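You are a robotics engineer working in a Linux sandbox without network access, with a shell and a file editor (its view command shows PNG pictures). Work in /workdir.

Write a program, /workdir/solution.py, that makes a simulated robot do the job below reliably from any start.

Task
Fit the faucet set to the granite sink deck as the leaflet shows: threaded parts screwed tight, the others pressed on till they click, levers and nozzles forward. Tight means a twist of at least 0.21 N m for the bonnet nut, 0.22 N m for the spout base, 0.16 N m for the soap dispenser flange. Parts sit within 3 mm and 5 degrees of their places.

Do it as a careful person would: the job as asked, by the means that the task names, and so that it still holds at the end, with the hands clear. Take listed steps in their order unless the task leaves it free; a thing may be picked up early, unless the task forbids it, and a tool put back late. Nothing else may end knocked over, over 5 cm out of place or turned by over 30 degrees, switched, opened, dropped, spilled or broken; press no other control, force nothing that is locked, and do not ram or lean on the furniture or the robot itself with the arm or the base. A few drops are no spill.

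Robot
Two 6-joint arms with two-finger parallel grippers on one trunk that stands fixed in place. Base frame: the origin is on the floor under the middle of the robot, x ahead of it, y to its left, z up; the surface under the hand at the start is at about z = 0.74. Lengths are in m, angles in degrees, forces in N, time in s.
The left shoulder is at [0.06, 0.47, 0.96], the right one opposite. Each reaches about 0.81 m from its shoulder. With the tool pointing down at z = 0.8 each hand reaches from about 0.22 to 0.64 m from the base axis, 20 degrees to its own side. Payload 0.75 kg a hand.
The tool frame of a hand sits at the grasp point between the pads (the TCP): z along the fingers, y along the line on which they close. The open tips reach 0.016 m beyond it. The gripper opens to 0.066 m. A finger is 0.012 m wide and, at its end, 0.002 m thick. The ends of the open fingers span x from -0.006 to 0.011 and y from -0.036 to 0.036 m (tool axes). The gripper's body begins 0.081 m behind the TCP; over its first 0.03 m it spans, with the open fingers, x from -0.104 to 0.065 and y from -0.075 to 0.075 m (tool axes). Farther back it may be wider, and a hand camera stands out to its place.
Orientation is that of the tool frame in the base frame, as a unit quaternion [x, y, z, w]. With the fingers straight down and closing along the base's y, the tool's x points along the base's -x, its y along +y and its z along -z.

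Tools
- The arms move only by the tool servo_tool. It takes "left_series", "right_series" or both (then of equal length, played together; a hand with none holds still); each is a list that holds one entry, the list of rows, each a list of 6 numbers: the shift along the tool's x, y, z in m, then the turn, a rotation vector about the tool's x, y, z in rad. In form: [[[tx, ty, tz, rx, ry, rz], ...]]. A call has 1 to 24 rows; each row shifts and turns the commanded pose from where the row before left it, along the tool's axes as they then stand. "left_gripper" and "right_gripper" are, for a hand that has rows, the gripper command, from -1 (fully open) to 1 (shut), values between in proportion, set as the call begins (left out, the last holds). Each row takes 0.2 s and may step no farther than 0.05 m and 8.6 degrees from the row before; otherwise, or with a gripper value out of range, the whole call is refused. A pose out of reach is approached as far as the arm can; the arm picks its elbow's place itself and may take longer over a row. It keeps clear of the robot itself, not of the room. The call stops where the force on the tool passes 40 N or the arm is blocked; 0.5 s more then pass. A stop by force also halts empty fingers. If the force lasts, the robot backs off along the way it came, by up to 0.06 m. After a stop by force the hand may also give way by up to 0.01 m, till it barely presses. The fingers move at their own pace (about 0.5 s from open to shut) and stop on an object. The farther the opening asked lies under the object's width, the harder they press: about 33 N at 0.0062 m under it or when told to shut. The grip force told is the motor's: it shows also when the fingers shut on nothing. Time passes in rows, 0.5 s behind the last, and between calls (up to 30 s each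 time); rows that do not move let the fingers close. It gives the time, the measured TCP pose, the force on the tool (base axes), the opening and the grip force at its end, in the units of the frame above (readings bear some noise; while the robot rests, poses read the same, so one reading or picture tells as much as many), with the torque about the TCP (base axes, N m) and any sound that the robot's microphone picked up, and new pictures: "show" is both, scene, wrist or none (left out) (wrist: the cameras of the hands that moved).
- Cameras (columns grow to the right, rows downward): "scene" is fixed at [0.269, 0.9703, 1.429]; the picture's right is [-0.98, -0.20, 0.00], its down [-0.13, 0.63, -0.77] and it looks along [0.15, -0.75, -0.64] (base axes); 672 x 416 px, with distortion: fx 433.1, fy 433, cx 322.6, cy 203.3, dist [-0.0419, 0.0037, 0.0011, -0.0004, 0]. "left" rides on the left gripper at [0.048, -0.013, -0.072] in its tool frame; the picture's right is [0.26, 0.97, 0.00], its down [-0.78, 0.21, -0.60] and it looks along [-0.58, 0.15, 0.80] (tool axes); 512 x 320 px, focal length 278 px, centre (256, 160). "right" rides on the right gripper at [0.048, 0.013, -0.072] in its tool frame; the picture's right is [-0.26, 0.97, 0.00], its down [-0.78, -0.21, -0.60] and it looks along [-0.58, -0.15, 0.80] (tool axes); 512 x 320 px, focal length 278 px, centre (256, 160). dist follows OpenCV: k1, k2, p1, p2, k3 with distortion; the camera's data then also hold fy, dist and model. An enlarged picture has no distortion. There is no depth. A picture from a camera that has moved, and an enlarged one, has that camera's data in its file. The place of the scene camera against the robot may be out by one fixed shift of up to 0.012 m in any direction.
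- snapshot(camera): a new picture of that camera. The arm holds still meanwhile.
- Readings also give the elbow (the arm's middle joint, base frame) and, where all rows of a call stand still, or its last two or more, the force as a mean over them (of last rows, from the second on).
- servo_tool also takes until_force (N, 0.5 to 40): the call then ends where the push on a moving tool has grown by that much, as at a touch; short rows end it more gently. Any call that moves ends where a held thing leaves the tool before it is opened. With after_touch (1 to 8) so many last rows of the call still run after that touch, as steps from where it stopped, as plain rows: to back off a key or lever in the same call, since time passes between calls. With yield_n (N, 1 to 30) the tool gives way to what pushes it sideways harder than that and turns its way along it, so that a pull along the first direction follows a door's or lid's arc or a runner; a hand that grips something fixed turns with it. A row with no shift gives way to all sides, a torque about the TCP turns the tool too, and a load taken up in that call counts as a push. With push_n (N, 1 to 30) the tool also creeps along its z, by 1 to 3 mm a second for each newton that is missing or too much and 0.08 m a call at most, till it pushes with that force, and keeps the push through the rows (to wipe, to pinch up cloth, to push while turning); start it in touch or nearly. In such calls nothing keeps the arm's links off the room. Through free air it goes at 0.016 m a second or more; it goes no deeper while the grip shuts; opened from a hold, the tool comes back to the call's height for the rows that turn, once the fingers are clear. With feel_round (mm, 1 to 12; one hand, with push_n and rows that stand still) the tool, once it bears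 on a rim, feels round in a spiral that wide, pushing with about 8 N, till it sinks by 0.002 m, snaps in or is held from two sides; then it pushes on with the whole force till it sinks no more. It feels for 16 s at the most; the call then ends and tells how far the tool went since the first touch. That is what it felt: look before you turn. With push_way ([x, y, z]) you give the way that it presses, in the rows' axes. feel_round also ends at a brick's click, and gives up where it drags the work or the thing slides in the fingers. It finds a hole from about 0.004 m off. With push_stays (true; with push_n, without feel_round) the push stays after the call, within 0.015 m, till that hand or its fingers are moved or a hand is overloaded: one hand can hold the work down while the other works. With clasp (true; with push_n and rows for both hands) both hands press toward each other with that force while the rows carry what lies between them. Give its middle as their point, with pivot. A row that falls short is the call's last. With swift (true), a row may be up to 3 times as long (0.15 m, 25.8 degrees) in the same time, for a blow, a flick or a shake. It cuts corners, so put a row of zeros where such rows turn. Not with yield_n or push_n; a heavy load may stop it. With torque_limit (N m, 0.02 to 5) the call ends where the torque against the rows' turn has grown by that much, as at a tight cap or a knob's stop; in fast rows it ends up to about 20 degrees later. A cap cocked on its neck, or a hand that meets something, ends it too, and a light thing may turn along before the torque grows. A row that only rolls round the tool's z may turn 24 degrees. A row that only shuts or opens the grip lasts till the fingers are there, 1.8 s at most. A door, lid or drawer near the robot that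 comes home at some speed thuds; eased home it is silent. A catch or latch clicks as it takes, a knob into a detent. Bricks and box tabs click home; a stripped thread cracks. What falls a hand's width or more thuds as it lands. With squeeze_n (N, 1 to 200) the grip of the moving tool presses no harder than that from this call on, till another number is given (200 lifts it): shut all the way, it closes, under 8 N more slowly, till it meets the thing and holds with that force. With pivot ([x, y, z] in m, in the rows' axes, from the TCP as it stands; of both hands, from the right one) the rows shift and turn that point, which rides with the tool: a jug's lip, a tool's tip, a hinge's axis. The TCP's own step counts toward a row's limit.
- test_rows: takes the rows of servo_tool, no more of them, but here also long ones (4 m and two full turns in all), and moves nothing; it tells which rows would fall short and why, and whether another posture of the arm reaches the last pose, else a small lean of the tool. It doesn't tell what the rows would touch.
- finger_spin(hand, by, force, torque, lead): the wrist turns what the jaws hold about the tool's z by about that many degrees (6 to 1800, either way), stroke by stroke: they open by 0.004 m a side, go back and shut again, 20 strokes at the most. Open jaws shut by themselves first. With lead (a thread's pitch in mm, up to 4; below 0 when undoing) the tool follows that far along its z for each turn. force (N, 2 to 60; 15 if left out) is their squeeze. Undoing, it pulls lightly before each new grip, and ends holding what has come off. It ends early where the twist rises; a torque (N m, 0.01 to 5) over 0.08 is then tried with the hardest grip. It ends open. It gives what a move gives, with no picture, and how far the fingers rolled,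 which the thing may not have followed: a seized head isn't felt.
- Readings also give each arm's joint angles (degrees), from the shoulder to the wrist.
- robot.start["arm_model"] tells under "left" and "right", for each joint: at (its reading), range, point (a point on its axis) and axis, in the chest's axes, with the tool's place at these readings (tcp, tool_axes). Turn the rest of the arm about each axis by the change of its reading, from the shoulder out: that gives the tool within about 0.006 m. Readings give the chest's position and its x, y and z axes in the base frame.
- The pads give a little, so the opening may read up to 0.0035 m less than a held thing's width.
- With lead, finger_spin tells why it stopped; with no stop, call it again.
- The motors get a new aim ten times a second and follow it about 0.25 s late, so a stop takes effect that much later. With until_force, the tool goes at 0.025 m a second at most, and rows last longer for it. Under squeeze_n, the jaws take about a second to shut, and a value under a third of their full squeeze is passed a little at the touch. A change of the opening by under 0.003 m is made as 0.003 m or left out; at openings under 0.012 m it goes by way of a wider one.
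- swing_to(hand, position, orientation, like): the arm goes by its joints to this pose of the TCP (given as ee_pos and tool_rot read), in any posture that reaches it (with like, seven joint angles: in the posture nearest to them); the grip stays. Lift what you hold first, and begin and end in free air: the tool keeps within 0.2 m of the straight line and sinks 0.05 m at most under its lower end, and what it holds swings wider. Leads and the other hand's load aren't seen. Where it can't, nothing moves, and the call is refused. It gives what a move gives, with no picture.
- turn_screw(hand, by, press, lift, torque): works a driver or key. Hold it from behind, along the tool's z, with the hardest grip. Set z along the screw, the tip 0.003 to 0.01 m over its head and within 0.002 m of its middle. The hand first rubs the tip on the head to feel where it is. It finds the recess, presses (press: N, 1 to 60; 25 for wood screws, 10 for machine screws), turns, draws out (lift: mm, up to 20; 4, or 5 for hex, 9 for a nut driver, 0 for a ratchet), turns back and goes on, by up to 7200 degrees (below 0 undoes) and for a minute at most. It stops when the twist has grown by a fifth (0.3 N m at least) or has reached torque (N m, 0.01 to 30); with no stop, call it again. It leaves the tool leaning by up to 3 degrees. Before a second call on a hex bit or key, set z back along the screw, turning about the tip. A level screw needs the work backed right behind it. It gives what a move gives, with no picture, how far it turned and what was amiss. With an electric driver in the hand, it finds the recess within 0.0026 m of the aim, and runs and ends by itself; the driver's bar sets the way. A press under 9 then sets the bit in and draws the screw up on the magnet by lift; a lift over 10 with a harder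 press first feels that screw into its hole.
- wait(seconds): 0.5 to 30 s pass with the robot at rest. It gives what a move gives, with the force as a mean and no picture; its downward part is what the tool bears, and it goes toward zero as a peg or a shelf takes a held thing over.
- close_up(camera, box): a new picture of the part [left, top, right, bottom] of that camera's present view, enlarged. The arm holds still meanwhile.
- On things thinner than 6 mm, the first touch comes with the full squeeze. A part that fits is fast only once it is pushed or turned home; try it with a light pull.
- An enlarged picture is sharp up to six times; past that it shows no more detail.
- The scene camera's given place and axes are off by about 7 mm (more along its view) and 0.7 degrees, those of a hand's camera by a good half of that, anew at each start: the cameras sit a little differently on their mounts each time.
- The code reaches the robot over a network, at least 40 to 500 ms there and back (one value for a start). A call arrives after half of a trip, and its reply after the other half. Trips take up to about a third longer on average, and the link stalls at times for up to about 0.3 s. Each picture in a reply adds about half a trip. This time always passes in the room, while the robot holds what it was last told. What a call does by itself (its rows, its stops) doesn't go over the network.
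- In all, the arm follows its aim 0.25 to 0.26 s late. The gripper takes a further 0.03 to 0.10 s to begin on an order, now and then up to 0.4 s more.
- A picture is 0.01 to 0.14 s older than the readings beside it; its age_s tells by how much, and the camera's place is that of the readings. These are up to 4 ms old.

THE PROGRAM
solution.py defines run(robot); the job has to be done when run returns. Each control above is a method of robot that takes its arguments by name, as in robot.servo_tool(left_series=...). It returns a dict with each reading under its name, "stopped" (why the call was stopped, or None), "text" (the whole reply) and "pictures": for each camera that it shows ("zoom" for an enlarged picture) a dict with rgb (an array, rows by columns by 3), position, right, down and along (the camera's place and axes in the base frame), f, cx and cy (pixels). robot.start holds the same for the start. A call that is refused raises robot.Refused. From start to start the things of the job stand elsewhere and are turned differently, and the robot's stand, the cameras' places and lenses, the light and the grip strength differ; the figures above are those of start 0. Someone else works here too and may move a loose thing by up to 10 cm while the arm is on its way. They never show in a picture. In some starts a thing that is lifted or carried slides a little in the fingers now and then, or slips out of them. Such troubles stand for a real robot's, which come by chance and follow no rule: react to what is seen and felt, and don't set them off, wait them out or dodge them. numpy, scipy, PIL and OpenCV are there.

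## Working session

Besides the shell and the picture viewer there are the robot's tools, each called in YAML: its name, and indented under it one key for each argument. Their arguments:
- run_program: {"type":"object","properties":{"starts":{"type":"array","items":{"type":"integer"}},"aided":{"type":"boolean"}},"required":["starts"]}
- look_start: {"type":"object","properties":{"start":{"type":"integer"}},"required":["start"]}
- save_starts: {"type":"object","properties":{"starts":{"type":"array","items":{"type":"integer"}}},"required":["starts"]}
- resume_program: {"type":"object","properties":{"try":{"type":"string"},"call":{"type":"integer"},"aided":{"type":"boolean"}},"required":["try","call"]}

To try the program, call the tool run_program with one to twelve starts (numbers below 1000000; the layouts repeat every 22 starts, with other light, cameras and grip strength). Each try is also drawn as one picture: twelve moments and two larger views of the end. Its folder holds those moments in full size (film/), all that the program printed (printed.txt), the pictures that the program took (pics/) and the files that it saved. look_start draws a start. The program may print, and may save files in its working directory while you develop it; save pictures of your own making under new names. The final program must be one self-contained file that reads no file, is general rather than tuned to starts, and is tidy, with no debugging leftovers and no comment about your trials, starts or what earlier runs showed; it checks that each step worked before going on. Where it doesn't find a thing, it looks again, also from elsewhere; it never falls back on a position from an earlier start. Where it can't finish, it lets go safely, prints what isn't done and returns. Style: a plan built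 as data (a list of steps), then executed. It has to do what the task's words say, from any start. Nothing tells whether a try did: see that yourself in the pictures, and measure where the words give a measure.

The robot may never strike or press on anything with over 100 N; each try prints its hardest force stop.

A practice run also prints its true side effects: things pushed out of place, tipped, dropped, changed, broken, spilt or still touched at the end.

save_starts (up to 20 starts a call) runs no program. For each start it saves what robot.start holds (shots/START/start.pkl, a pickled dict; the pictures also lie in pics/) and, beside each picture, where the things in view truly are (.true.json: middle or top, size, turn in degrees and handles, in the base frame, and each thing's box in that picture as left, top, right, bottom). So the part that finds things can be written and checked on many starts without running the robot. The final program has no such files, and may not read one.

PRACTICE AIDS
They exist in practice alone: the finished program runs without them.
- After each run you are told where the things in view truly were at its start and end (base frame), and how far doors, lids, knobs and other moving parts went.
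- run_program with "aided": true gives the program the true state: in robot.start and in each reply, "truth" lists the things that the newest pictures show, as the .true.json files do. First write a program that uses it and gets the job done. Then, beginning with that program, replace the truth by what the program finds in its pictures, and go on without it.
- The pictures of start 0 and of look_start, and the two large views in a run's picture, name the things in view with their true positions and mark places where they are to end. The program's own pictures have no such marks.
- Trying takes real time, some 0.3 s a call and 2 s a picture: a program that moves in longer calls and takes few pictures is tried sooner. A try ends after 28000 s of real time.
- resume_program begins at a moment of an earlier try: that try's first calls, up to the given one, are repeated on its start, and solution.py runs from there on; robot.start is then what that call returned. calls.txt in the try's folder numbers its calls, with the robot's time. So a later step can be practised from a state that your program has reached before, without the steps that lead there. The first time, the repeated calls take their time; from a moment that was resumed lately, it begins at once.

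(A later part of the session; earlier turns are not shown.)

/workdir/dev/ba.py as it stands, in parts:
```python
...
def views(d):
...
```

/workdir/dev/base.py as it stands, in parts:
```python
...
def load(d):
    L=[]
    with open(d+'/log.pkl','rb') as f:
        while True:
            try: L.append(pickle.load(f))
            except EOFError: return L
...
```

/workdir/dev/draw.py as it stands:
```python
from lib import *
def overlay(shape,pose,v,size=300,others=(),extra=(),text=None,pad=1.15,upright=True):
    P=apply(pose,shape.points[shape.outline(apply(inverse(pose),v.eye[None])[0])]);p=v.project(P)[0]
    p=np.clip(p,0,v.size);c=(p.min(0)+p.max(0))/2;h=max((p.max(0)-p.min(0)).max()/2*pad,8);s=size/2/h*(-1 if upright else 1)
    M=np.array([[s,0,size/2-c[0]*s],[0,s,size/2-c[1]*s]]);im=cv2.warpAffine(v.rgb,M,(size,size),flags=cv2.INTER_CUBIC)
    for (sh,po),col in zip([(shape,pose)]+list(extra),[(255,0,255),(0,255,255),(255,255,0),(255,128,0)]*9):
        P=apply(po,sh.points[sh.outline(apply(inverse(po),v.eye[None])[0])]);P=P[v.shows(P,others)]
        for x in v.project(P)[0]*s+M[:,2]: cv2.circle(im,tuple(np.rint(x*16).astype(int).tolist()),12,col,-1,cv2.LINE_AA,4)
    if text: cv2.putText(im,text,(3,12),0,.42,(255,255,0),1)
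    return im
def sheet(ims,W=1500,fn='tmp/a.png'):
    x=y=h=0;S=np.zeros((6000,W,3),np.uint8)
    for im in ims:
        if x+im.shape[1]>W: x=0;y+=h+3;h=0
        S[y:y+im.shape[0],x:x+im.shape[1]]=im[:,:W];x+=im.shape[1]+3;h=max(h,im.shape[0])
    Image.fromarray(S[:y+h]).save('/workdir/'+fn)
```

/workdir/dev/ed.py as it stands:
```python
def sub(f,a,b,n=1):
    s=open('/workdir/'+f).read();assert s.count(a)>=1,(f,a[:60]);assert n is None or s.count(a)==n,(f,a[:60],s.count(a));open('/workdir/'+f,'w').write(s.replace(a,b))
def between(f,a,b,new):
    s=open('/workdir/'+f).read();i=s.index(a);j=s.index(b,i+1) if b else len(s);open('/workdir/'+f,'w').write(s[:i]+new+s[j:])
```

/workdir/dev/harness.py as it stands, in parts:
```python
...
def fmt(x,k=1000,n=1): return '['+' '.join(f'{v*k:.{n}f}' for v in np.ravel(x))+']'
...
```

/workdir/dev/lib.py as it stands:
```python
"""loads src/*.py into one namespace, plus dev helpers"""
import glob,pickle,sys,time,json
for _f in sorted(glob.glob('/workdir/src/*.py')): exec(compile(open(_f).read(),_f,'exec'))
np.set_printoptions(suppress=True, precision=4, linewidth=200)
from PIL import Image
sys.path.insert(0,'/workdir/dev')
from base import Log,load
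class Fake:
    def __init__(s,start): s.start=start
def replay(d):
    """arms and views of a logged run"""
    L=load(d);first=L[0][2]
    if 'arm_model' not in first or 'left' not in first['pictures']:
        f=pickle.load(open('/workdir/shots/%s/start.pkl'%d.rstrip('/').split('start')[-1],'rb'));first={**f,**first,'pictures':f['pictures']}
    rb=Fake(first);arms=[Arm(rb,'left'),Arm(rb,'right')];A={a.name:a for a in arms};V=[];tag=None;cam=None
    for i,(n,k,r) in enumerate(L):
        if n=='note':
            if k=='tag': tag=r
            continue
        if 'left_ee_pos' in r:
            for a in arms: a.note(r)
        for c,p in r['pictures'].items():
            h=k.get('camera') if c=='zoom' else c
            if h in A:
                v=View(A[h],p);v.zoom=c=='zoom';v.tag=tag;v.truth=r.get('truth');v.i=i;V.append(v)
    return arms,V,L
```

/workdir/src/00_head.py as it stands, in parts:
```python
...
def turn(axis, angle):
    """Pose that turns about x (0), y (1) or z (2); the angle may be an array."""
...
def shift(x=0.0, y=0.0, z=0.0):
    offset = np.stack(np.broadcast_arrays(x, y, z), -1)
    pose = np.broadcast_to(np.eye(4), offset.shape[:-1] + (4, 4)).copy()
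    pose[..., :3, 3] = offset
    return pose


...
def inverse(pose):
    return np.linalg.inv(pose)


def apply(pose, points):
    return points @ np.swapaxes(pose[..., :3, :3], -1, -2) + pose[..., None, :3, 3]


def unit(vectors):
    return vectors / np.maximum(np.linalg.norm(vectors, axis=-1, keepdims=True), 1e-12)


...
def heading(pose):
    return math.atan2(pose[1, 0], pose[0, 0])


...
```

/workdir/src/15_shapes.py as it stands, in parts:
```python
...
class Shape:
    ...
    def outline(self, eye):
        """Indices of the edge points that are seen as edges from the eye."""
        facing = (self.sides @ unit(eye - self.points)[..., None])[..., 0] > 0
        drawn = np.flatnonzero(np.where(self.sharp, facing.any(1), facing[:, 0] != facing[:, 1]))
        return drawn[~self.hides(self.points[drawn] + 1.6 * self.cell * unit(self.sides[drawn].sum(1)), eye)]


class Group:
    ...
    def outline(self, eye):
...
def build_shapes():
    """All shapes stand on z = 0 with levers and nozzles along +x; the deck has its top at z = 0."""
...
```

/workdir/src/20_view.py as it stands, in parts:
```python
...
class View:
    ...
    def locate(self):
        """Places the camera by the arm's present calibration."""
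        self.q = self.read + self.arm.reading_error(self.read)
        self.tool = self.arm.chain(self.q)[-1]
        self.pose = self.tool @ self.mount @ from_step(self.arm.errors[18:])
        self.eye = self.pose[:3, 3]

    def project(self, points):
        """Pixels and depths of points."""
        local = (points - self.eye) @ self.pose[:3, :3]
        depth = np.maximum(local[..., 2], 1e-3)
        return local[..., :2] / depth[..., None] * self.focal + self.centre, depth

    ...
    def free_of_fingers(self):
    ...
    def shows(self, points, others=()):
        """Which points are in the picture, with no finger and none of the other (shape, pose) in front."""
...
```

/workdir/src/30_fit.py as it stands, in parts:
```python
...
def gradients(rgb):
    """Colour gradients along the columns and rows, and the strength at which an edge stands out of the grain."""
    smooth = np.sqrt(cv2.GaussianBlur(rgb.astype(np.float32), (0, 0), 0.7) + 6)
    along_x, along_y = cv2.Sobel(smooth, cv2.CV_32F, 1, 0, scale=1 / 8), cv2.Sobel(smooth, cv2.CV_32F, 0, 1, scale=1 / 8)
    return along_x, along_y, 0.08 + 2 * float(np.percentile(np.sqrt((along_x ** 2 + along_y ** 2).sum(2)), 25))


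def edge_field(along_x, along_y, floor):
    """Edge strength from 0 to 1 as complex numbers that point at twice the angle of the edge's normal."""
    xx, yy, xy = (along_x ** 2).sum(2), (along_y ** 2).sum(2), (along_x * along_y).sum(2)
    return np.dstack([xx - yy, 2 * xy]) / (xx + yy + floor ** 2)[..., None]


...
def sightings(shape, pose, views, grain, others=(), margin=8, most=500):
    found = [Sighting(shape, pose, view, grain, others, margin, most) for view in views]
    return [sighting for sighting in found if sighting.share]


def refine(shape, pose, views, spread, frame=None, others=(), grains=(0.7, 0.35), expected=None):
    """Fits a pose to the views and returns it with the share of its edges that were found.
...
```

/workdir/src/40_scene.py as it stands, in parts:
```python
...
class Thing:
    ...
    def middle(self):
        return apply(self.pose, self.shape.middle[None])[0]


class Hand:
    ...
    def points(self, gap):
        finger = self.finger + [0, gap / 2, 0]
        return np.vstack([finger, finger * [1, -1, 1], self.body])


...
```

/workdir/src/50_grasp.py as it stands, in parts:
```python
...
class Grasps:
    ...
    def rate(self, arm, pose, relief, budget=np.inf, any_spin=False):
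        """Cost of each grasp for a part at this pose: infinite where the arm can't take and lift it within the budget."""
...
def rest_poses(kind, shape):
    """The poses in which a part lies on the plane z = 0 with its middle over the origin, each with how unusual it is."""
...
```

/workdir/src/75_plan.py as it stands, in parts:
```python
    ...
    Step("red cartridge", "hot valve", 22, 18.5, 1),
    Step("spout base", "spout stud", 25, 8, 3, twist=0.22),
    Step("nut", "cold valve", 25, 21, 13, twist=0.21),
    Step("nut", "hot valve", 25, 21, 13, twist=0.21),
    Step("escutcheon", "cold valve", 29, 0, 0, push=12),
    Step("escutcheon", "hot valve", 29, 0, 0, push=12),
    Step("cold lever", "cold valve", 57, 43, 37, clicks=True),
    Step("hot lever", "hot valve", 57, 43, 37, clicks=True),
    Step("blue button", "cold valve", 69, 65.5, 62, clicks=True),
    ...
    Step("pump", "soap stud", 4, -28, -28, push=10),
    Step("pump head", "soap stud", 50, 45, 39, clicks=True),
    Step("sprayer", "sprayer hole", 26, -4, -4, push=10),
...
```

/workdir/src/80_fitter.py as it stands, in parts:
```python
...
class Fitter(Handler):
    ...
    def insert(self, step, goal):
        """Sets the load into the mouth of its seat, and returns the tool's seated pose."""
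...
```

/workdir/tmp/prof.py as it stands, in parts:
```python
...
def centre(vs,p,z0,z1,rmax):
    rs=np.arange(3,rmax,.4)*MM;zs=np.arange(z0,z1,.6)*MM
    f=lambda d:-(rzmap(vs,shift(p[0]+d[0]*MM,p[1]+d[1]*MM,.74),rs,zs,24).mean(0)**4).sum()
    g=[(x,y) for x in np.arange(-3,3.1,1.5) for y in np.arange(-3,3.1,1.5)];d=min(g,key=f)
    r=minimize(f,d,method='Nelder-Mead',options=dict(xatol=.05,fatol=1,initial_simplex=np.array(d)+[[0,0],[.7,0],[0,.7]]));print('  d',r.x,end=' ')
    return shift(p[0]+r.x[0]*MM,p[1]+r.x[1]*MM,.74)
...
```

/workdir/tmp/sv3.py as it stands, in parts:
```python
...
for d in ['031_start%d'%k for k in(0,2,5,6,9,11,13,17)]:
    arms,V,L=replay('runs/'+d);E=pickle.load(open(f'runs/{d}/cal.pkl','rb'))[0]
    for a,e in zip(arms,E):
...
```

View /workdir/tmp/a.png

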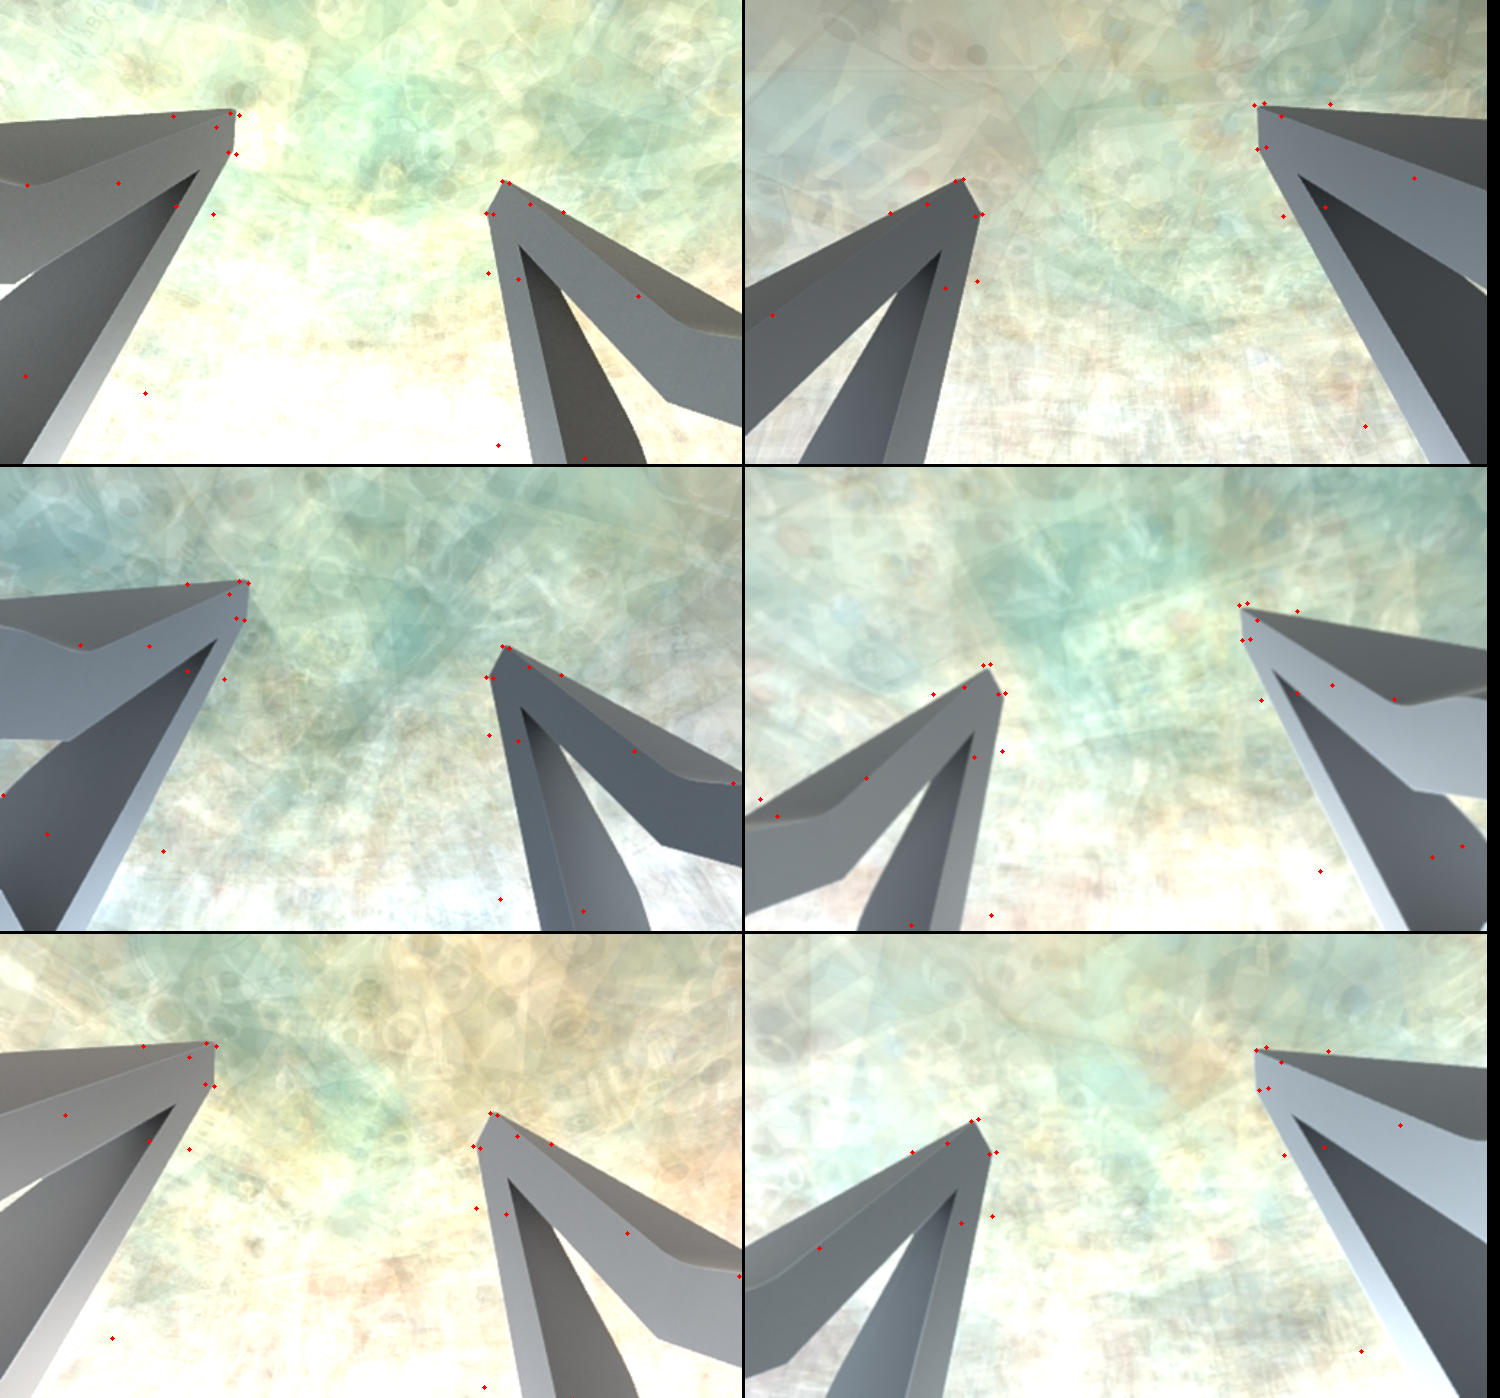

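```bash
cd /workdir
cat > src/45_find.py <<'EOF'
# ---------------------------------------------------------------- finding things

class Overview:
    """Level edges at each height over the table, as a map fused from many views."""

    CELL, CORNER, SIZE = 2 * MM, np.array([0.1, -0.8]), (400, 860)

    def __init__(self, views, table, blockers=()):
        self.table, self.levels, self.layers = table, {}, []
        for view in views:
            clear = view.clear.copy()
            for thing in blockers:
                pixels, depth = view.project(apply(thing.pose, thing.shape.sparse))
                if (depth > 0.05).any():
                    cv2.fillConvexPoly(clear, cv2.convexHull(pixels[depth > 0.05].astype(np.int32)), 0)
            along_x, along_y, floor = gradients(view.rgb)
            field = edge_field(along_x, along_y, 1.5 * floor) @ [1, 1j]
            rays = view.rays(np.indices(view.size).T)
            slope = np.maximum(-unit(rays)[..., 2], 0)
            weight = (clear * (slope > 0.5) * slope ** 4 / (view.eye[2] - table) ** 2).astype(np.float32)
            normal = np.sqrt(field / np.maximum(np.abs(field), 1e-6))
            across = np.cross(rays, np.dstack([-normal.imag, normal.real]) @ view.pose[:3, :2].T)[..., :2] @ [1, 1j]
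            field = weight * np.abs(field) * across ** 2 / np.maximum(np.abs(across) ** 2, 1e-9)
            self.layers.append((view, cv2.GaussianBlur(np.dstack([field.real, field.imag, weight]), (0, 0), 0.6).astype(np.float16)))

    def level(self, index):
        """The map at a height of so many cells, as two planes like those of edge_field."""
        if index not in self.levels:
            total = np.zeros(self.SIZE + (3,), np.float32)
            plane = np.array([[0, self.CELL, self.CORNER[0]], [self.CELL, 0, self.CORNER[1]], [0, 0, self.table + index * self.CELL], [0, 0, 1]])
            for view, layer in self.layers:
                lens = np.array([[view.focal, 0, view.centre[0], 0], [0, view.focal, view.centre[1], 0], [0, 0, 1, 0]])
                total += cv2.warpPerspective(layer.astype(np.float32), lens @ inverse(view.pose) @ plane, self.SIZE[::-1], flags=cv2.WARP_INVERSE_MAP | 1)
            self.levels[index] = np.moveaxis(total[..., :2] / (total[..., 2:] + 3), -1, 0).copy()
        return self.levels[index]

    def search(self, shape, rests, period, count):
        """The best places for a shape in any of the resting poses, turned by any angle within the period."""
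        best, choice, poses = np.zeros(self.SIZE, np.float32), np.zeros(self.SIZE, int), []
        for rest in rests:
            index = shape.outline(apply(inverse(rest), np.array([[0, 0, 0.2 + 4 * shape.radius]]))[0])
            index = index[np.abs(shape.tangents[index] @ rest[2, :3]) < 0.5]
            index = np.random.default_rng(0).permutation(index)[:110]
            for yaw in np.arange(0, period if rest[2, 2] > 0.99 or rest[2, 2] < -0.99 else 2 * math.pi, 2.2 * self.CELL / shape.radius):
                pose = turn(2, yaw) @ rest
                cells = np.rint(apply(pose, shape.points[index]) / self.CELL).astype(int)
                ways = -(shape.tangents[index] @ pose[:2, :3].T @ [1, 1j]) ** 2 / len(index)
                pad = np.abs(cells[:, :2]).max(0)
                score = np.zeros(self.SIZE - 2 * pad, np.float32)
                for (x, y, z), way in zip(cells + [*pad, 0], ways):
                    for plane, factor in zip(self.level(z), (way.real, way.imag)):
                        cv2.scaleAdd(plane[x:x + len(score), y:y + score.shape[1]], factor, score, score)
                score = np.pad(score, np.c_[pad, pad])
                choice[score > best] = len(poses)
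                best = np.maximum(best, score)
                poses.append(pose)
        peaks = np.argwhere((best == ndimage.maximum_filter(best, 9)) & (best > 0))
        self.last = best
        return [(best[x, y], shift(*(self.CORNER + np.array([x, y]) * self.CELL), self.table) @ poses[choice[x, y]])
                for x, y in peaks[np.argsort(-best[tuple(peaks.T)])[:count]]]
EOF
cat > tmp/d0.py <<'EOF'
import sys;sys.path.insert(0,'dev')
from harness import *
def survey_data(d):
    arms,V,L=replay('runs/'+d);E,P,T=pickle.load(open(f'runs/{d}/cal.pkl','rb'))
    for a,e in zip(arms,E): a.errors=e
    V=V[2:]
    for v in V: v.locate();v.clear=v.free_of_fingers()
    z=P[:,2][np.abs(P[:,2]-.808)<.012];return arms,V,P,T,np.median(z)-.068
EOF
cat > tmp/d1.py <<'EOF'
from d0 import *
arms,V,P,T,table=survey_data(sys.argv[1]);t=time.time();O=Overview(V,table);print(table,time.time()-t)
ims=[]
for k in(1,8,19,34):
    t=time.time();f=O.level(k);print(time.time()-t);ims.append(cv2.resize(np.clip(np.hypot(*f)*500,0,255).astype(np.uint8)[::-1,::-1],None,fx=.87,fy=.87,interpolation=cv2.INTER_AREA)[...,None].repeat(3,2))
sheet(ims);S=build_shapes()
for k,z,per in(('deck',.068,math.pi),('tray',0,math.pi),('stand',0,math.pi)):
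    t=time.time();print(k,[(round(float(s),2),fmt(p[:2,3]),round(heading(p)/DEG)) for s,p in O.search(S[k],[shift(z=z)],per,4)],time.time()-t)
for k,per in(('escutcheon',.01),('nut',60*DEG),('spout base',.01),('cap',.01),('cover',.01),('flange',.01),('holder',.01),('hot lever',6.28),('pump head',6.28),('pump',6.28),('sprayer',6.28)):
    t=time.time();print(k,[(round(float(s),2),fmt(p[:2,3],n=0)) for s,p in O.search(S[k],[r for r,o in rest_poses(k,S[k]) if not o],per,5)],round(time.time()-t,1))
print([(t['name'],t['centre'][:2]) for t in T])
EOF
export OMP_NUM_THREADS=1 OPENBLAS_NUM_THREADS=1; python tmp/d1.py 031_start6
```

```text
0.7390760322762071 1.8500583171844482
0.22006440162658691
0.2312326431274414
0.24343514442443848
0.260927677154541
deck [(0.53, '[508.0 18.0]', 0), (0.48, '[508.0 36.0]', 0), (0.45, '[508.0 50.0]', 0), (0.45, '[508.0 -8.0]', 0)] 1.2975897789001465
tray [(0.75, '[458.0 -330.0]', 0), (0.56, '[490.0 336.0]', 176), (0.46, '[508.0 -330.0]', 0), (0.35, '[512.0 334.0]', 178)] 0.787043571472168
stand [(0.67, '[490.0 340.0]', 177), (0.51, '[458.0 -334.0]', 0), (0.51, '[458.0 -324.0]', 0), (0.43, '[440.0 342.0]', 177)] 0.9347953796386719
escutcheon [(0.52, '[284 -288]'), (0.51, '[298 246]'), (0.38, '[284 120]'), (0.3, '[296 -88]'), (0.26, '[324 -450]')] 0.7
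nut [(0.67, '[292 332]'), (0.5, '[610 -14]'), (0.39, '[376 36]'), (0.35, '[292 -204]'), (0.27, '[372 -38]')] 0.6
spout base [(0.58, '[284 120]'), (0.4, '[324 -448]'), (0.34, '[300 248]'), (0.32, '[284 -288]'), (0.31, '[432 -302]')] 1.1
cap [(0.83, '[376 34]'), (0.62, '[292 330]'), (0.49, '[610 -14]'), (0.35, '[292 -200]'), (0.32, '[302 246]')] 0.0
cover [(0.47, '[332 -97]'), (0.4, '[368 -328]'), (0.39, '[380 -330]'), (0.31, '[297 -83]'), (0.29, '[466 331]')] 1.8
flange [(0.54, '[290 -202]'), (0.48, '[292 330]'), (0.32, '[608 -14]'), (0.3, '[374 -38]'), (0.29, '[374 38]')] 0.5
holder [(0.46, '[284 118]'), (0.45, '[324 -448]'), (0.33, '[302 248]'), (0.29, '[372 36]'), (0.28, '[434 -302]')] 0.3
hot lever [(0.49, '[404 -157]'), (0.48, '[406 174]'), (0.33, '[406 173]'), (0.31, '[405 172]'), (0.3, '[404 -158]')] 0.9
pump head [(0.57, '[376 -36]'), (0.35, '[513 466]'), (0.33, '[515 490]'), (0.33, '[376 -36]'), (0.33, '[407 -159]')] 0.8
pump [(0.41, '[671 -136]'), (0.3, '[700 -60]'), (0.3, '[704 -6]'), (0.3, '[702 -26]'), (0.3, '[706 40]')] 1.2
sprayer [(0.44, '[422 453]'), (0.24, '[700 62]'), (0.22, '[717 201]'), (0.22, '[696 -40]'), (0.22, '[698 40]')] 2.2
[('granite sink deck', [0.505, 0.015]), ('red faucet cartridge', [0.487, -0.302]), ('handle escutcheon', [0.298, 0.246]), ('blue faucet cartridge', [0.487, -0.358]), ('handle escutcheon', [0.281, -0.289]), ('spout gasket', [0.37, -0.33]), ('soap pump', [0.63, -0.137]), ('side sprayer', [0.475, 0.466]), ('bonnet nut', [0.291, 0.33]), ('hot lever handle', [0.38, 0.164]), ('red index button', [0.431, -0.302]), ('bonnet nut', [0.608, -0.016]), ('cold lever handle', [0.382, -0.173]), ('blue index button', [0.431, -0.358]), ('spout base', [0.283, 0.119]), ('gooseneck spout', [0.518, 0.336])]
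```

View /workdir/tmp/a.png

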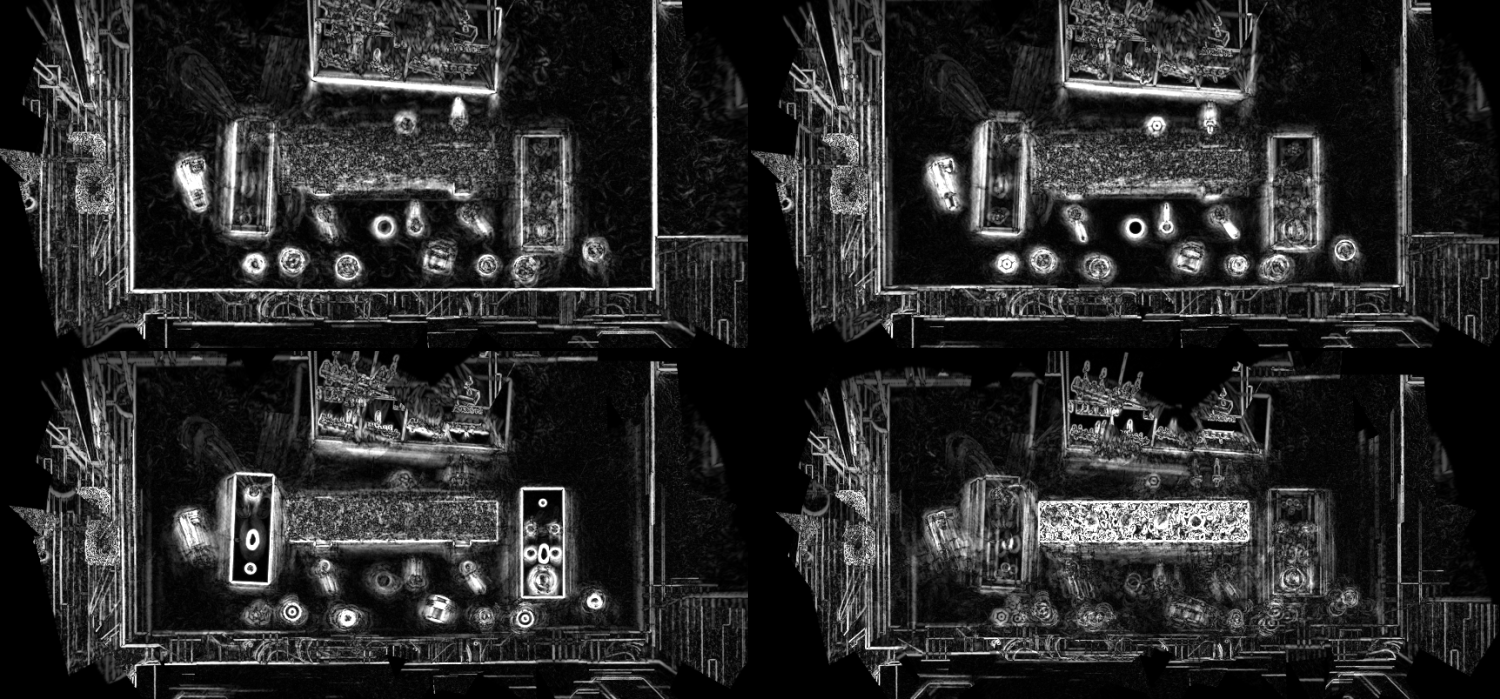

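```bash
cd /workdir && python - <<'EOF'
import sys;sys.path.insert(0,'dev')
from ed import *
between('src/45_find.py','class Overview','    def level(','''class Overview:
    """Level edges at each height over the table, as a map fused from many views."""

    CELL, CORNER, SIZE = 2 * MM, np.array([0.14, -0.7]), (380, 780)

    def __init__(self, views, table):
        self.table, self.levels, self.layers = table, {}, []
        for view in views:
            along_x, along_y, floor = gradients(view.rgb)
            field = edge_field(along_x, along_y, 1.5 * floor) @ [1, 1j]
            rays = view.rays(np.indices(view.size).T)
            slope = -unit(rays)[..., 2]
            weight = view.clear * (slope > 0.5) * slope ** 4 / (view.eye[2] - table) ** 2
            tangents = 1j * np.sqrt(field)
            across = np.cross(rays, np.dstack([tangents.real, tangents.imag]) @ view.pose[:3, :2].T)[..., :2] @ [1, 1j]
            field = weight * np.abs(field) * np.exp(2j * np.angle(across))
            self.layers.append((view, cv2.GaussianBlur(np.dstack([field.real, field.imag, weight]), (0, 0), 0.6).astype(np.float16)))

    def blot_out(self, things):
        """Leaves out all that shows these things or is hidden by them."""
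        self.levels = {}
        for (view, layer), thing in itertools.product(self.layers, things):
            pixels, depth = view.project(apply(thing.pose, thing.shape.sparse))
            if (depth > 0.05).any():
                outline = cv2.convexHull(pixels[depth > 0.05].astype(np.int32))
                layer[cv2.fillConvexPoly(np.zeros(layer.shape[:2], np.uint8), outline, 1) > 0] = 0

''')
between('src/45_find.py','    def search(',None,'''    def search(self, shape, poses, count):
        """The best places for a shape, each in the best of several poses about the origin of the table."""
        best, choice = np.zeros(self.SIZE, np.float32), np.zeros(self.SIZE, int)
        for number, pose in enumerate(poses):
            index = shape.outline(apply(inverse(pose), np.array([[0, 0, 0.2 + 4 * shape.radius]]))[0])
            index = np.random.default_rng(0).permutation(index[np.abs(shape.tangents[index] @ pose[2, :3]) < 0.5])[:110]
            cells = np.rint(apply(pose, shape.points[index]) / self.CELL).astype(int)
            ways = -(shape.tangents[index] @ pose[:2, :3].T @ [1, 1j]) ** 2 / len(index)
            pad = np.abs(cells[:, :2]).max(0)
            score = np.zeros(self.SIZE - 2 * pad, np.float32)
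            for (x, y, z), way in zip(cells + [*pad, 0], ways):
                for plane, factor in zip(self.level(z), (way.real, way.imag)):
                    cv2.scaleAdd(plane[x:x + len(score), y:y + score.shape[1]], factor, score, score)
            score = np.pad(score, np.c_[pad, pad])
            choice[score > best] = number
            best = np.maximum(best, score)
        peaks = np.argwhere((best == ndimage.maximum_filter(best, 11)) & (best > 0))
        return [shift(*self.CORNER + np.array([x, y]) * self.CELL, self.table) @ poses[choice[x, y]]
                for x, y in peaks[np.argsort(-best[tuple(peaks.T)])[:count]]]


def turned(shape, pose, period=2 * math.pi):
    """A pose at all headings within a period, in steps that move the shape by a few millimetres."""
    return list(turn(2, np.linspace(0, period, int(period * shape.radius / (4.4 * MM)) + 1, endpoint=False)) @ pose)


def best_views(views, points, others, count):
    """The views that show the points most fully and from nearest."""
    points = points[::len(points) // 40 + 1]
    merits = np.array([view.shows(points).mean() ** 2 / np.linalg.norm(view.eye - points.mean(0)) for view in views])
    for index in np.argsort(-merits)[:2 * count]:
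        merits[index] *= views[index].shows(points, others).mean() / max(views[index].shows(points).mean(), 0.01)
    return [views[index] for index in np.argsort(-merits)[:count] if merits[index] > 0]


def colour_match(shape, pose, views, others):
    """From -1 to 1: how far the faces that aren't chrome have the colour of their finish."""
    verdicts = []
    for view in views:
        points = apply(pose, shape.surface)
        index = np.flatnonzero((shape.finishes != "chrome") & ((shape.normals @ pose[:3, :3].T * unit(view.eye - points)).sum(1) > 0.4))
        index = index[::len(index) // 300 + 1]
        index = index[view.shows(points[index], [(shape, pose), *others])]
        red, green, blue = view.rgb[tuple(np.rint(view.project(points[index])[0]).astype(int).T[::-1])].T + 8.0
        tests = {"black": green < 75, "white": (green > 115) & (np.abs(np.log(red / blue)) < 0.25), "brass": red > 1.35 * blue,
                 "red": red > 1.25 * green, "blue": blue > 1.15 * green}
        verdicts += [(finish, test) for finish, passed in tests.items() for test in passed[shape.finishes[index] == finish]]
    shares = [np.mean([test for finish, test in verdicts if finish == name]) for name in {finish for finish, _ in verdicts}]
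    return 2 * np.mean(shares) - 1 if shares else 0.0


def confirm(shape, pose, views, spread, others=(), count=7):
    """Fits a pose to the best of many views, and returns it with how well its edges match and its colours."""
    views = best_views(views, apply(pose, shape.points), others, count)
    pose, _ = refine(shape, pose, views, spread, others=others, grains=(1.2, 0.8))
    seen = sightings(shape, pose, views, 0.8 * MM, others)
    match = np.average([s.rate(pose[None])[0] for s in seen], weights=[s.share for s in seen]) if seen else 0.0
    return pose, match, colour_match(shape, pose, views, others) if isinstance(shape, Shape) else 0.0
''')
EOF
cat > tmp/d2.py <<'EOF'
from d0 import *
S=build_shapes()
for d in sys.argv[1:]:
  arms,V,P,T,table=survey_data(d);t=time.time();O=Overview(V,table);big=[];print(d)
  for k,z in(('deck',.068),('tray',0),('stand',0)):
    R=[confirm(S[k],p,V,(3,3,1,.1,.1,1)) for p in O.search(S[k],turned(S[k],shift(z=z),math.pi),2)]
    print(' ',k,[(round(float(s),2),fmt(p[:3,3]),round(heading(p)/DEG,1)) for p,s,c in R]);big.append(Thing(k,S[k],max(R,key=lambda r:r[1])[0]))
  O.blot_out(big);others=[(b.shape,b.pose) for b in big];print(time.time()-t)
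  for k,per in(('escutcheon',.01),('nut',60*DEG),('spout base',.01),('cap',.01),('cover',.01),('flange',.01),('holder',.01),('hot lever',6.28),('cold lever',6.28),('pump head',6.28),('pump',6.28),('sprayer',6.28)):
    poses=[p for r,o in rest_poses(k,S[k]) if not o for p in turned(S[k],r,per if r[2,2]>.99 else 6.283)]
    R=[confirm(S[k],p,V,(2,2,1,.5,.5,4) if k!='sprayer' else (2,2,1,6,6,4),others) for p in O.search(S[k],poses,5)]
    print(f'  {k:11}',' '.join(f'{s:.2f}/{c:4.1f}{fmt(apply(p,S[k].middle[None])[0,:2],n=0):10}' for p,s,c in R))
  print(time.time()-t,flush=True)
EOF
export OMP_NUM_THREADS=1 OPENBLAS_NUM_THREADS=1; python tmp/d2.py 031_start{0,6} > tmp/o1.txt & python tmp/d2.py 031_start{9,17} > tmp/o2.txt; wait; cat tmp/o1.txt tmp/o2.txt
```

```text
031_start0
  deck [(0.6, '[611.4 186.3 809.9]', 1.3), (0.45, '[610.8 212.9 809.7]', 1.4)]
  tray [(0.81, '[465.5 -165.7 743.2]', 3.9), (0.47, '[428.4 -168.1 742.9]', 3.8)]
  stand [(0.79, '[548.5 526.2 742.0]', 2.5), (0.58, '[465.9 -170.0 743.0]', 3.8)]
6.260314464569092
  escutcheon  0.56/ 0.0[306 -6]   0.64/ 0.0[324 448]  0.32/ 0.0[362 255]  0.23/ 0.0[374 6]    0.23/ 0.0[419 -57] 
  nut         0.66/ 0.9[479 15]   0.66/ 0.9[375 3]    0.39/-1.0[438 278]  0.27/-1.0[422 -65]  0.20/-1.0[704 -250]
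  spout base  0.59/ 0.0[363 255]  0.44/ 0.0[307 -7]   0.32/ 0.0[711 -249] 0.42/ 0.0[324 448]  0.26/ 0.0[417 -58] 
  cap         0.90/ 0.9[438 277]  0.69/-1.0[479 16]   0.69/-1.0[376 3]    0.41/-0.2[419 -63]  0.31/ 0.1[312 -11] 
  cover       0.45/-0.2[324 110]  0.22/ 0.6[709 -249] 0.17/-0.2[299 -4]   0.29/ 0.4[693 -250] 0.22/-1.0[572 -121]
  flange      0.65/ 0.0[421 -62]  0.57/ 0.0[374 3]    0.55/ 0.0[478 15]   0.37/ 0.0[440 277]  0.27/ 0.0[701 -249]
  holder      0.57/ 0.5[712 -249] 0.45/-0.6[363 255]  0.31/-0.7[312 -6]   0.28/-0.7[372 6]    0.33/-0.8[328 448] 
  hot lever   0.61/-0.0[451 127]  0.60/ 1.0[404 399]  0.37/-0.4[412 103]  0.40/-0.3[440 82]   0.38/-0.3[421 88]  
  cold lever  0.61/ 1.0[451 127]  0.60/-0.0[404 399]  0.37/ 0.5[412 103]  0.40/ 0.6[440 82]   0.38/ 0.6[421 88]  
  pump head   0.64/ 0.0[470 205]  0.45/ 0.0[450 123]  0.36/ 0.0[483 233]  0.42/ 0.0[403 396]  0.35/ 0.0[501 232] 
  pump        0.52/ 1.0[467 -312] 0.18/ 0.0[334 540]  0.16/ 0.6[328 572]  0.18/ 0.8[733 -12]  0.17/ 0.8[731 -38] 
  sprayer     0.46/ 0.3[336 555]  0.11/-0.8[323 583]  0.18/-0.9[748 3]    0.15/-0.9[735 -655] 0.14/-1.0[741 102] 
25.674933671951294
031_start6
  deck [(0.61, '[507.1 16.4 806.7]', 0.2), (0.42, '[507.0 36.4 807.0]', 0.1)]
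  tray [(0.83, '[457.7 -329.0 738.7]', 0.2), (0.6, '[489.8 335.6 739.8]', 177.3)]
  stand [(0.8, '[490.0 339.1 739.2]', 177.4), (0.57, '[457.3 -333.5 738.8]', 0.3)]
6.333254337310791
  escutcheon  0.57/ 0.0[284 -289] 0.61/ 0.0[299 247]  0.37/ 0.0[284 120]  0.30/ 0.0[297 -88]  0.30/ 0.0[326 -449]
  nut         0.61/ 0.9[292 331]  0.62/ 1.0[610 -14]  0.40/-1.0[375 35]   0.30/-1.0[291 -205] 0.23/-1.0[371 -39] 
  spout base  0.64/ 0.0[284 120]  0.39/ 0.0[324 -447] 0.41/ 0.0[299 247]  0.37/ 0.0[283 -289] 0.29/ 0.0[298 -85] 
  cap         0.94/ 0.8[375 35]   0.65/-1.0[292 331]  0.65/-1.0[610 -14]  0.32/-0.2[292 -200] 0.36/ 0.1[303 248] 
  cover       0.49/-0.3[305 -89]  0.21/ 0.1[324 -95]  0.16/-0.2[291 248]  0.19/-1.0[564 -294] 0.16/-0.4[285 120] 
  flange      0.59/ 0.0[290 -202] 0.50/ 0.0[292 331]  0.51/ 0.0[610 -14]  0.29/ 0.0[373 -39]  0.44/ 0.0[376 37]  
  holder      0.52/ 0.0[284 119]  0.58/ 0.7[324 -447] 0.36/-0.6[303 248]  0.43/-0.6[375 35]   0.25/-0.4[609 -9]  
  hot lever   0.57/ 1.0[381 165]  0.57/-0.0[384 -172] 0.34/-0.3[419 193]  0.36/-0.4[430 168]  0.31/-1.0[392 -136]
  cold lever  0.57/-0.0[381 165]  0.57/ 0.9[384 -172] 0.34/-1.0[419 193]  0.36/-1.0[430 168]  0.31/-0.2[392 -136]
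  pump head   0.65/ 0.0[398 -37]  0.26/ 0.0[493 460]  0.18/ 0.0[494 487]  0.38/ 0.0[386 -169] 0.40/ 0.0[364 -19] 
  pump        0.55/ 0.7[633 -135] 0.14/ 0.8[696 -97]  0.11/ 0.7[698 -44]  0.12/ 0.7[697 -64]  0.12/ 0.8[703 3]   
  sprayer     0.48/ 0.5[476 467]  0.14/-0.9[708 117]  0.11/-1.0[278 618]  0.16/-0.8[710 147]  0.09/-0.8[699 16]  
25.46104121208191
031_start9
  deck [(0.69, '[606.5 64.5 809.8]', -0.0), (0.54, '[606.5 83.6 809.8]', -0.0)]
  tray [(0.82, '[536.7 -331.2 743.2]', 2.2), (0.48, '[565.7 -330.0 743.2]', 2.1)]
  stand [(0.78, '[603.9 438.2 739.5]', 175.2), (0.58, '[536.9 -335.5 742.7]', 2.1)]
6.562408447265625
  escutcheon  0.64/ 0.0[340 -154] 0.55/ 0.0[339 316]  0.36/ 0.0[491 140]  0.29/ 0.0[450 -229] 0.24/ 0.0[425 16]  
  nut         0.68/ 1.0[477 -65]  0.64/ 0.9[429 247]  0.39/-1.0[466 -142] 0.32/-1.0[364 -293] 0.14/-0.7[564 335] 
  spout base  0.66/ 0.0[492 141]  0.46/ 0.0[453 -226] 0.45/ 0.0[340 -154] 0.38/ 0.0[339 316]  0.21/ 0.0[359 -290]
  cap         0.91/ 0.7[467 -143] 0.72/-1.0[478 -65]  0.64/-1.0[429 247]  0.37/-0.4[363 -290] 0.34/ 0.3[347 -154]
  cover       0.42/-0.6[428 25]   0.16/-0.2[332 -152] 0.18/-0.8[449 13]   0.09/ 0.7[447 -226] 0.12/-0.8[404 22]  
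  flange      0.63/ 0.0[363 -289] 0.59/ 0.0[477 -65]  0.36/ 0.0[428 247]  0.39/ 0.0[464 -142] 0.26/ 0.0[565 334] 
  holder      0.68/ 0.7[453 -227] 0.59/-0.4[492 140]  0.39/-0.6[343 -153] 0.33/-0.5[477 -62]  0.29/-0.8[335 317] 
  hot lever   0.59/ 1.0[539 334]  0.62/-0.0[299 -21]  0.40/-0.9[286 -67]  0.39/ 0.3[588 325]  0.40/-0.6[297 -71] 
  cold lever  0.59/-0.0[539 334]  0.62/ 1.0[299 -21]  0.40/ 0.1[286 -67]  0.39/-0.5[588 325]  0.40/ 0.4[297 -71] 
  pump head   0.62/ 0.0[349 -7]   0.37/ 0.0[545 335]  0.45/ 0.0[298 -25]  0.33/ 0.0[389 -284] 0.38/ 0.0[330 -42] 
  pump        0.20/ 0.2[456 274]  0.13/ 0.7[725 -136] 0.14/ 0.7[723 -108] 0.08/ 0.5[713 170]  0.14/ 0.6[718 41]  
  sprayer     0.47/ 0.2[440 283]  0.19/-1.0[731 186]  0.13/-0.7[439 312]  0.19/-1.0[714 185]  0.09/-1.0[727 -127]
26.7410409450531
031_start17
  deck [(0.61, '[508.0 67.8 811.0]', 0.3), (0.46, '[508.0 41.9 811.1]', 0.3)]
  tray [(0.82, '[521.5 -257.5 743.3]', 6.3), (0.6, '[466.5 411.5 743.2]', -0.8)]
  stand [(0.65, '[466.2 407.8 743.6]', -0.7), (0.6, '[522.0 -262.1 743.3]', 6.3)]
6.997427701950073
  escutcheon  0.61/ 0.0[337 -312] 0.61/ 0.0[604 515]  0.34/ 0.0[279 174]  0.34/ 0.0[330 -115] 0.22/ 0.0[281 82]  
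  nut         0.62/ 0.9[410 158]  0.60/ 0.9[277 257]  0.44/-1.0[618 183]  0.38/-1.0[330 -198] 0.14/-1.0[337 -309]
  spout base  0.58/ 0.0[279 174]  0.42/ 0.0[326 -116] 0.36/ 0.0[338 -311] 0.39/ 0.0[605 515]  0.21/ 0.0[280 83]  
  cap         0.87/ 0.5[618 183]  0.63/-1.0[410 158]  0.65/-1.0[277 257]  0.40/-0.1[332 -194] 0.32/ 0.1[277 85]  
  cover       0.41/-0.4[289 85]   0.16/-0.4[310 86]   0.20/-0.8[339 -309] 0.33/-0.7[609 511]  0.22/-0.7[324 -19] 
  flange      0.59/ 0.0[330 -198] 0.50/ 0.0[410 158]  0.30/ 0.0[276 256]  0.33/ 0.0[621 181]  0.18/ 0.0[274 174] 
  holder      0.57/ 0.8[327 -117] 0.46/ 0.1[279 173]  0.28/-0.8[343 -311] 0.34/-0.7[618 185]  0.32/-0.4[607 518] 
  hot lever   0.54/-0.0[343 -10]  0.50/ 1.0[357 273]  0.30/-1.0[378 25]   0.30/-1.0[356 36]   0.30/-0.3[319 291] 
  cold lever  0.54/ 0.9[343 -10]  0.50/-0.0[357 273]  0.30/-0.3[378 25]   0.30/-0.4[356 36]   0.30/-1.0[319 291] 
  pump head   0.62/ 0.0[384 97]   0.43/ 0.0[346 -8]   0.35/ 0.0[345 82]   0.25/ 0.0[355 275]  0.36/ 0.0[341 101] 
  pump        0.54/ 1.0[411 -403] 0.20/ 0.9[693 214]  0.15/ 0.8[689 187]  0.12/ 0.7[663 -5]   0.13/ 0.7[671 58]  
  sprayer     0.25/ 0.4[258 403]  0.26/ 0.4[253 420]  0.19/-0.6[700 303]  0.26/-0.7[714 300]  0.17/-0.6[695 272] 
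26.902361154556274
```

```bash
cd /workdir && cat > tmp/d3.py <<'EOF'
from d0 import *
ims=[]
for d,P in(('031_start9',[.69,-.33,.75]),('031_start17',[.255,.41,.75]),('031_start13',[.695,-.312,.75])):
  arms,V,_,T,table=survey_data(d);P=np.array(P)
  W=sorted([v for v in V if v.shows(P[None])[0]],key=lambda v:-unit(v.eye-P)[2])[:8]
  for v in W:
    c,z=v.project(P);h=.07*v.focal/z;s=-90/h;im=cv2.warpAffine(v.rgb,np.array([[s,0,90-c[0]*s],[0,s,90-c[1]*s]]),(180,180),flags=cv2.INTER_CUBIC)
    cv2.putText(im,fmt(v.eye,1,2),(3,12),0,.42,(255,255,0),1);ims.append(im)
sheet(ims)
EOF
python tmp/d3.py
```

```text
(no output)
```

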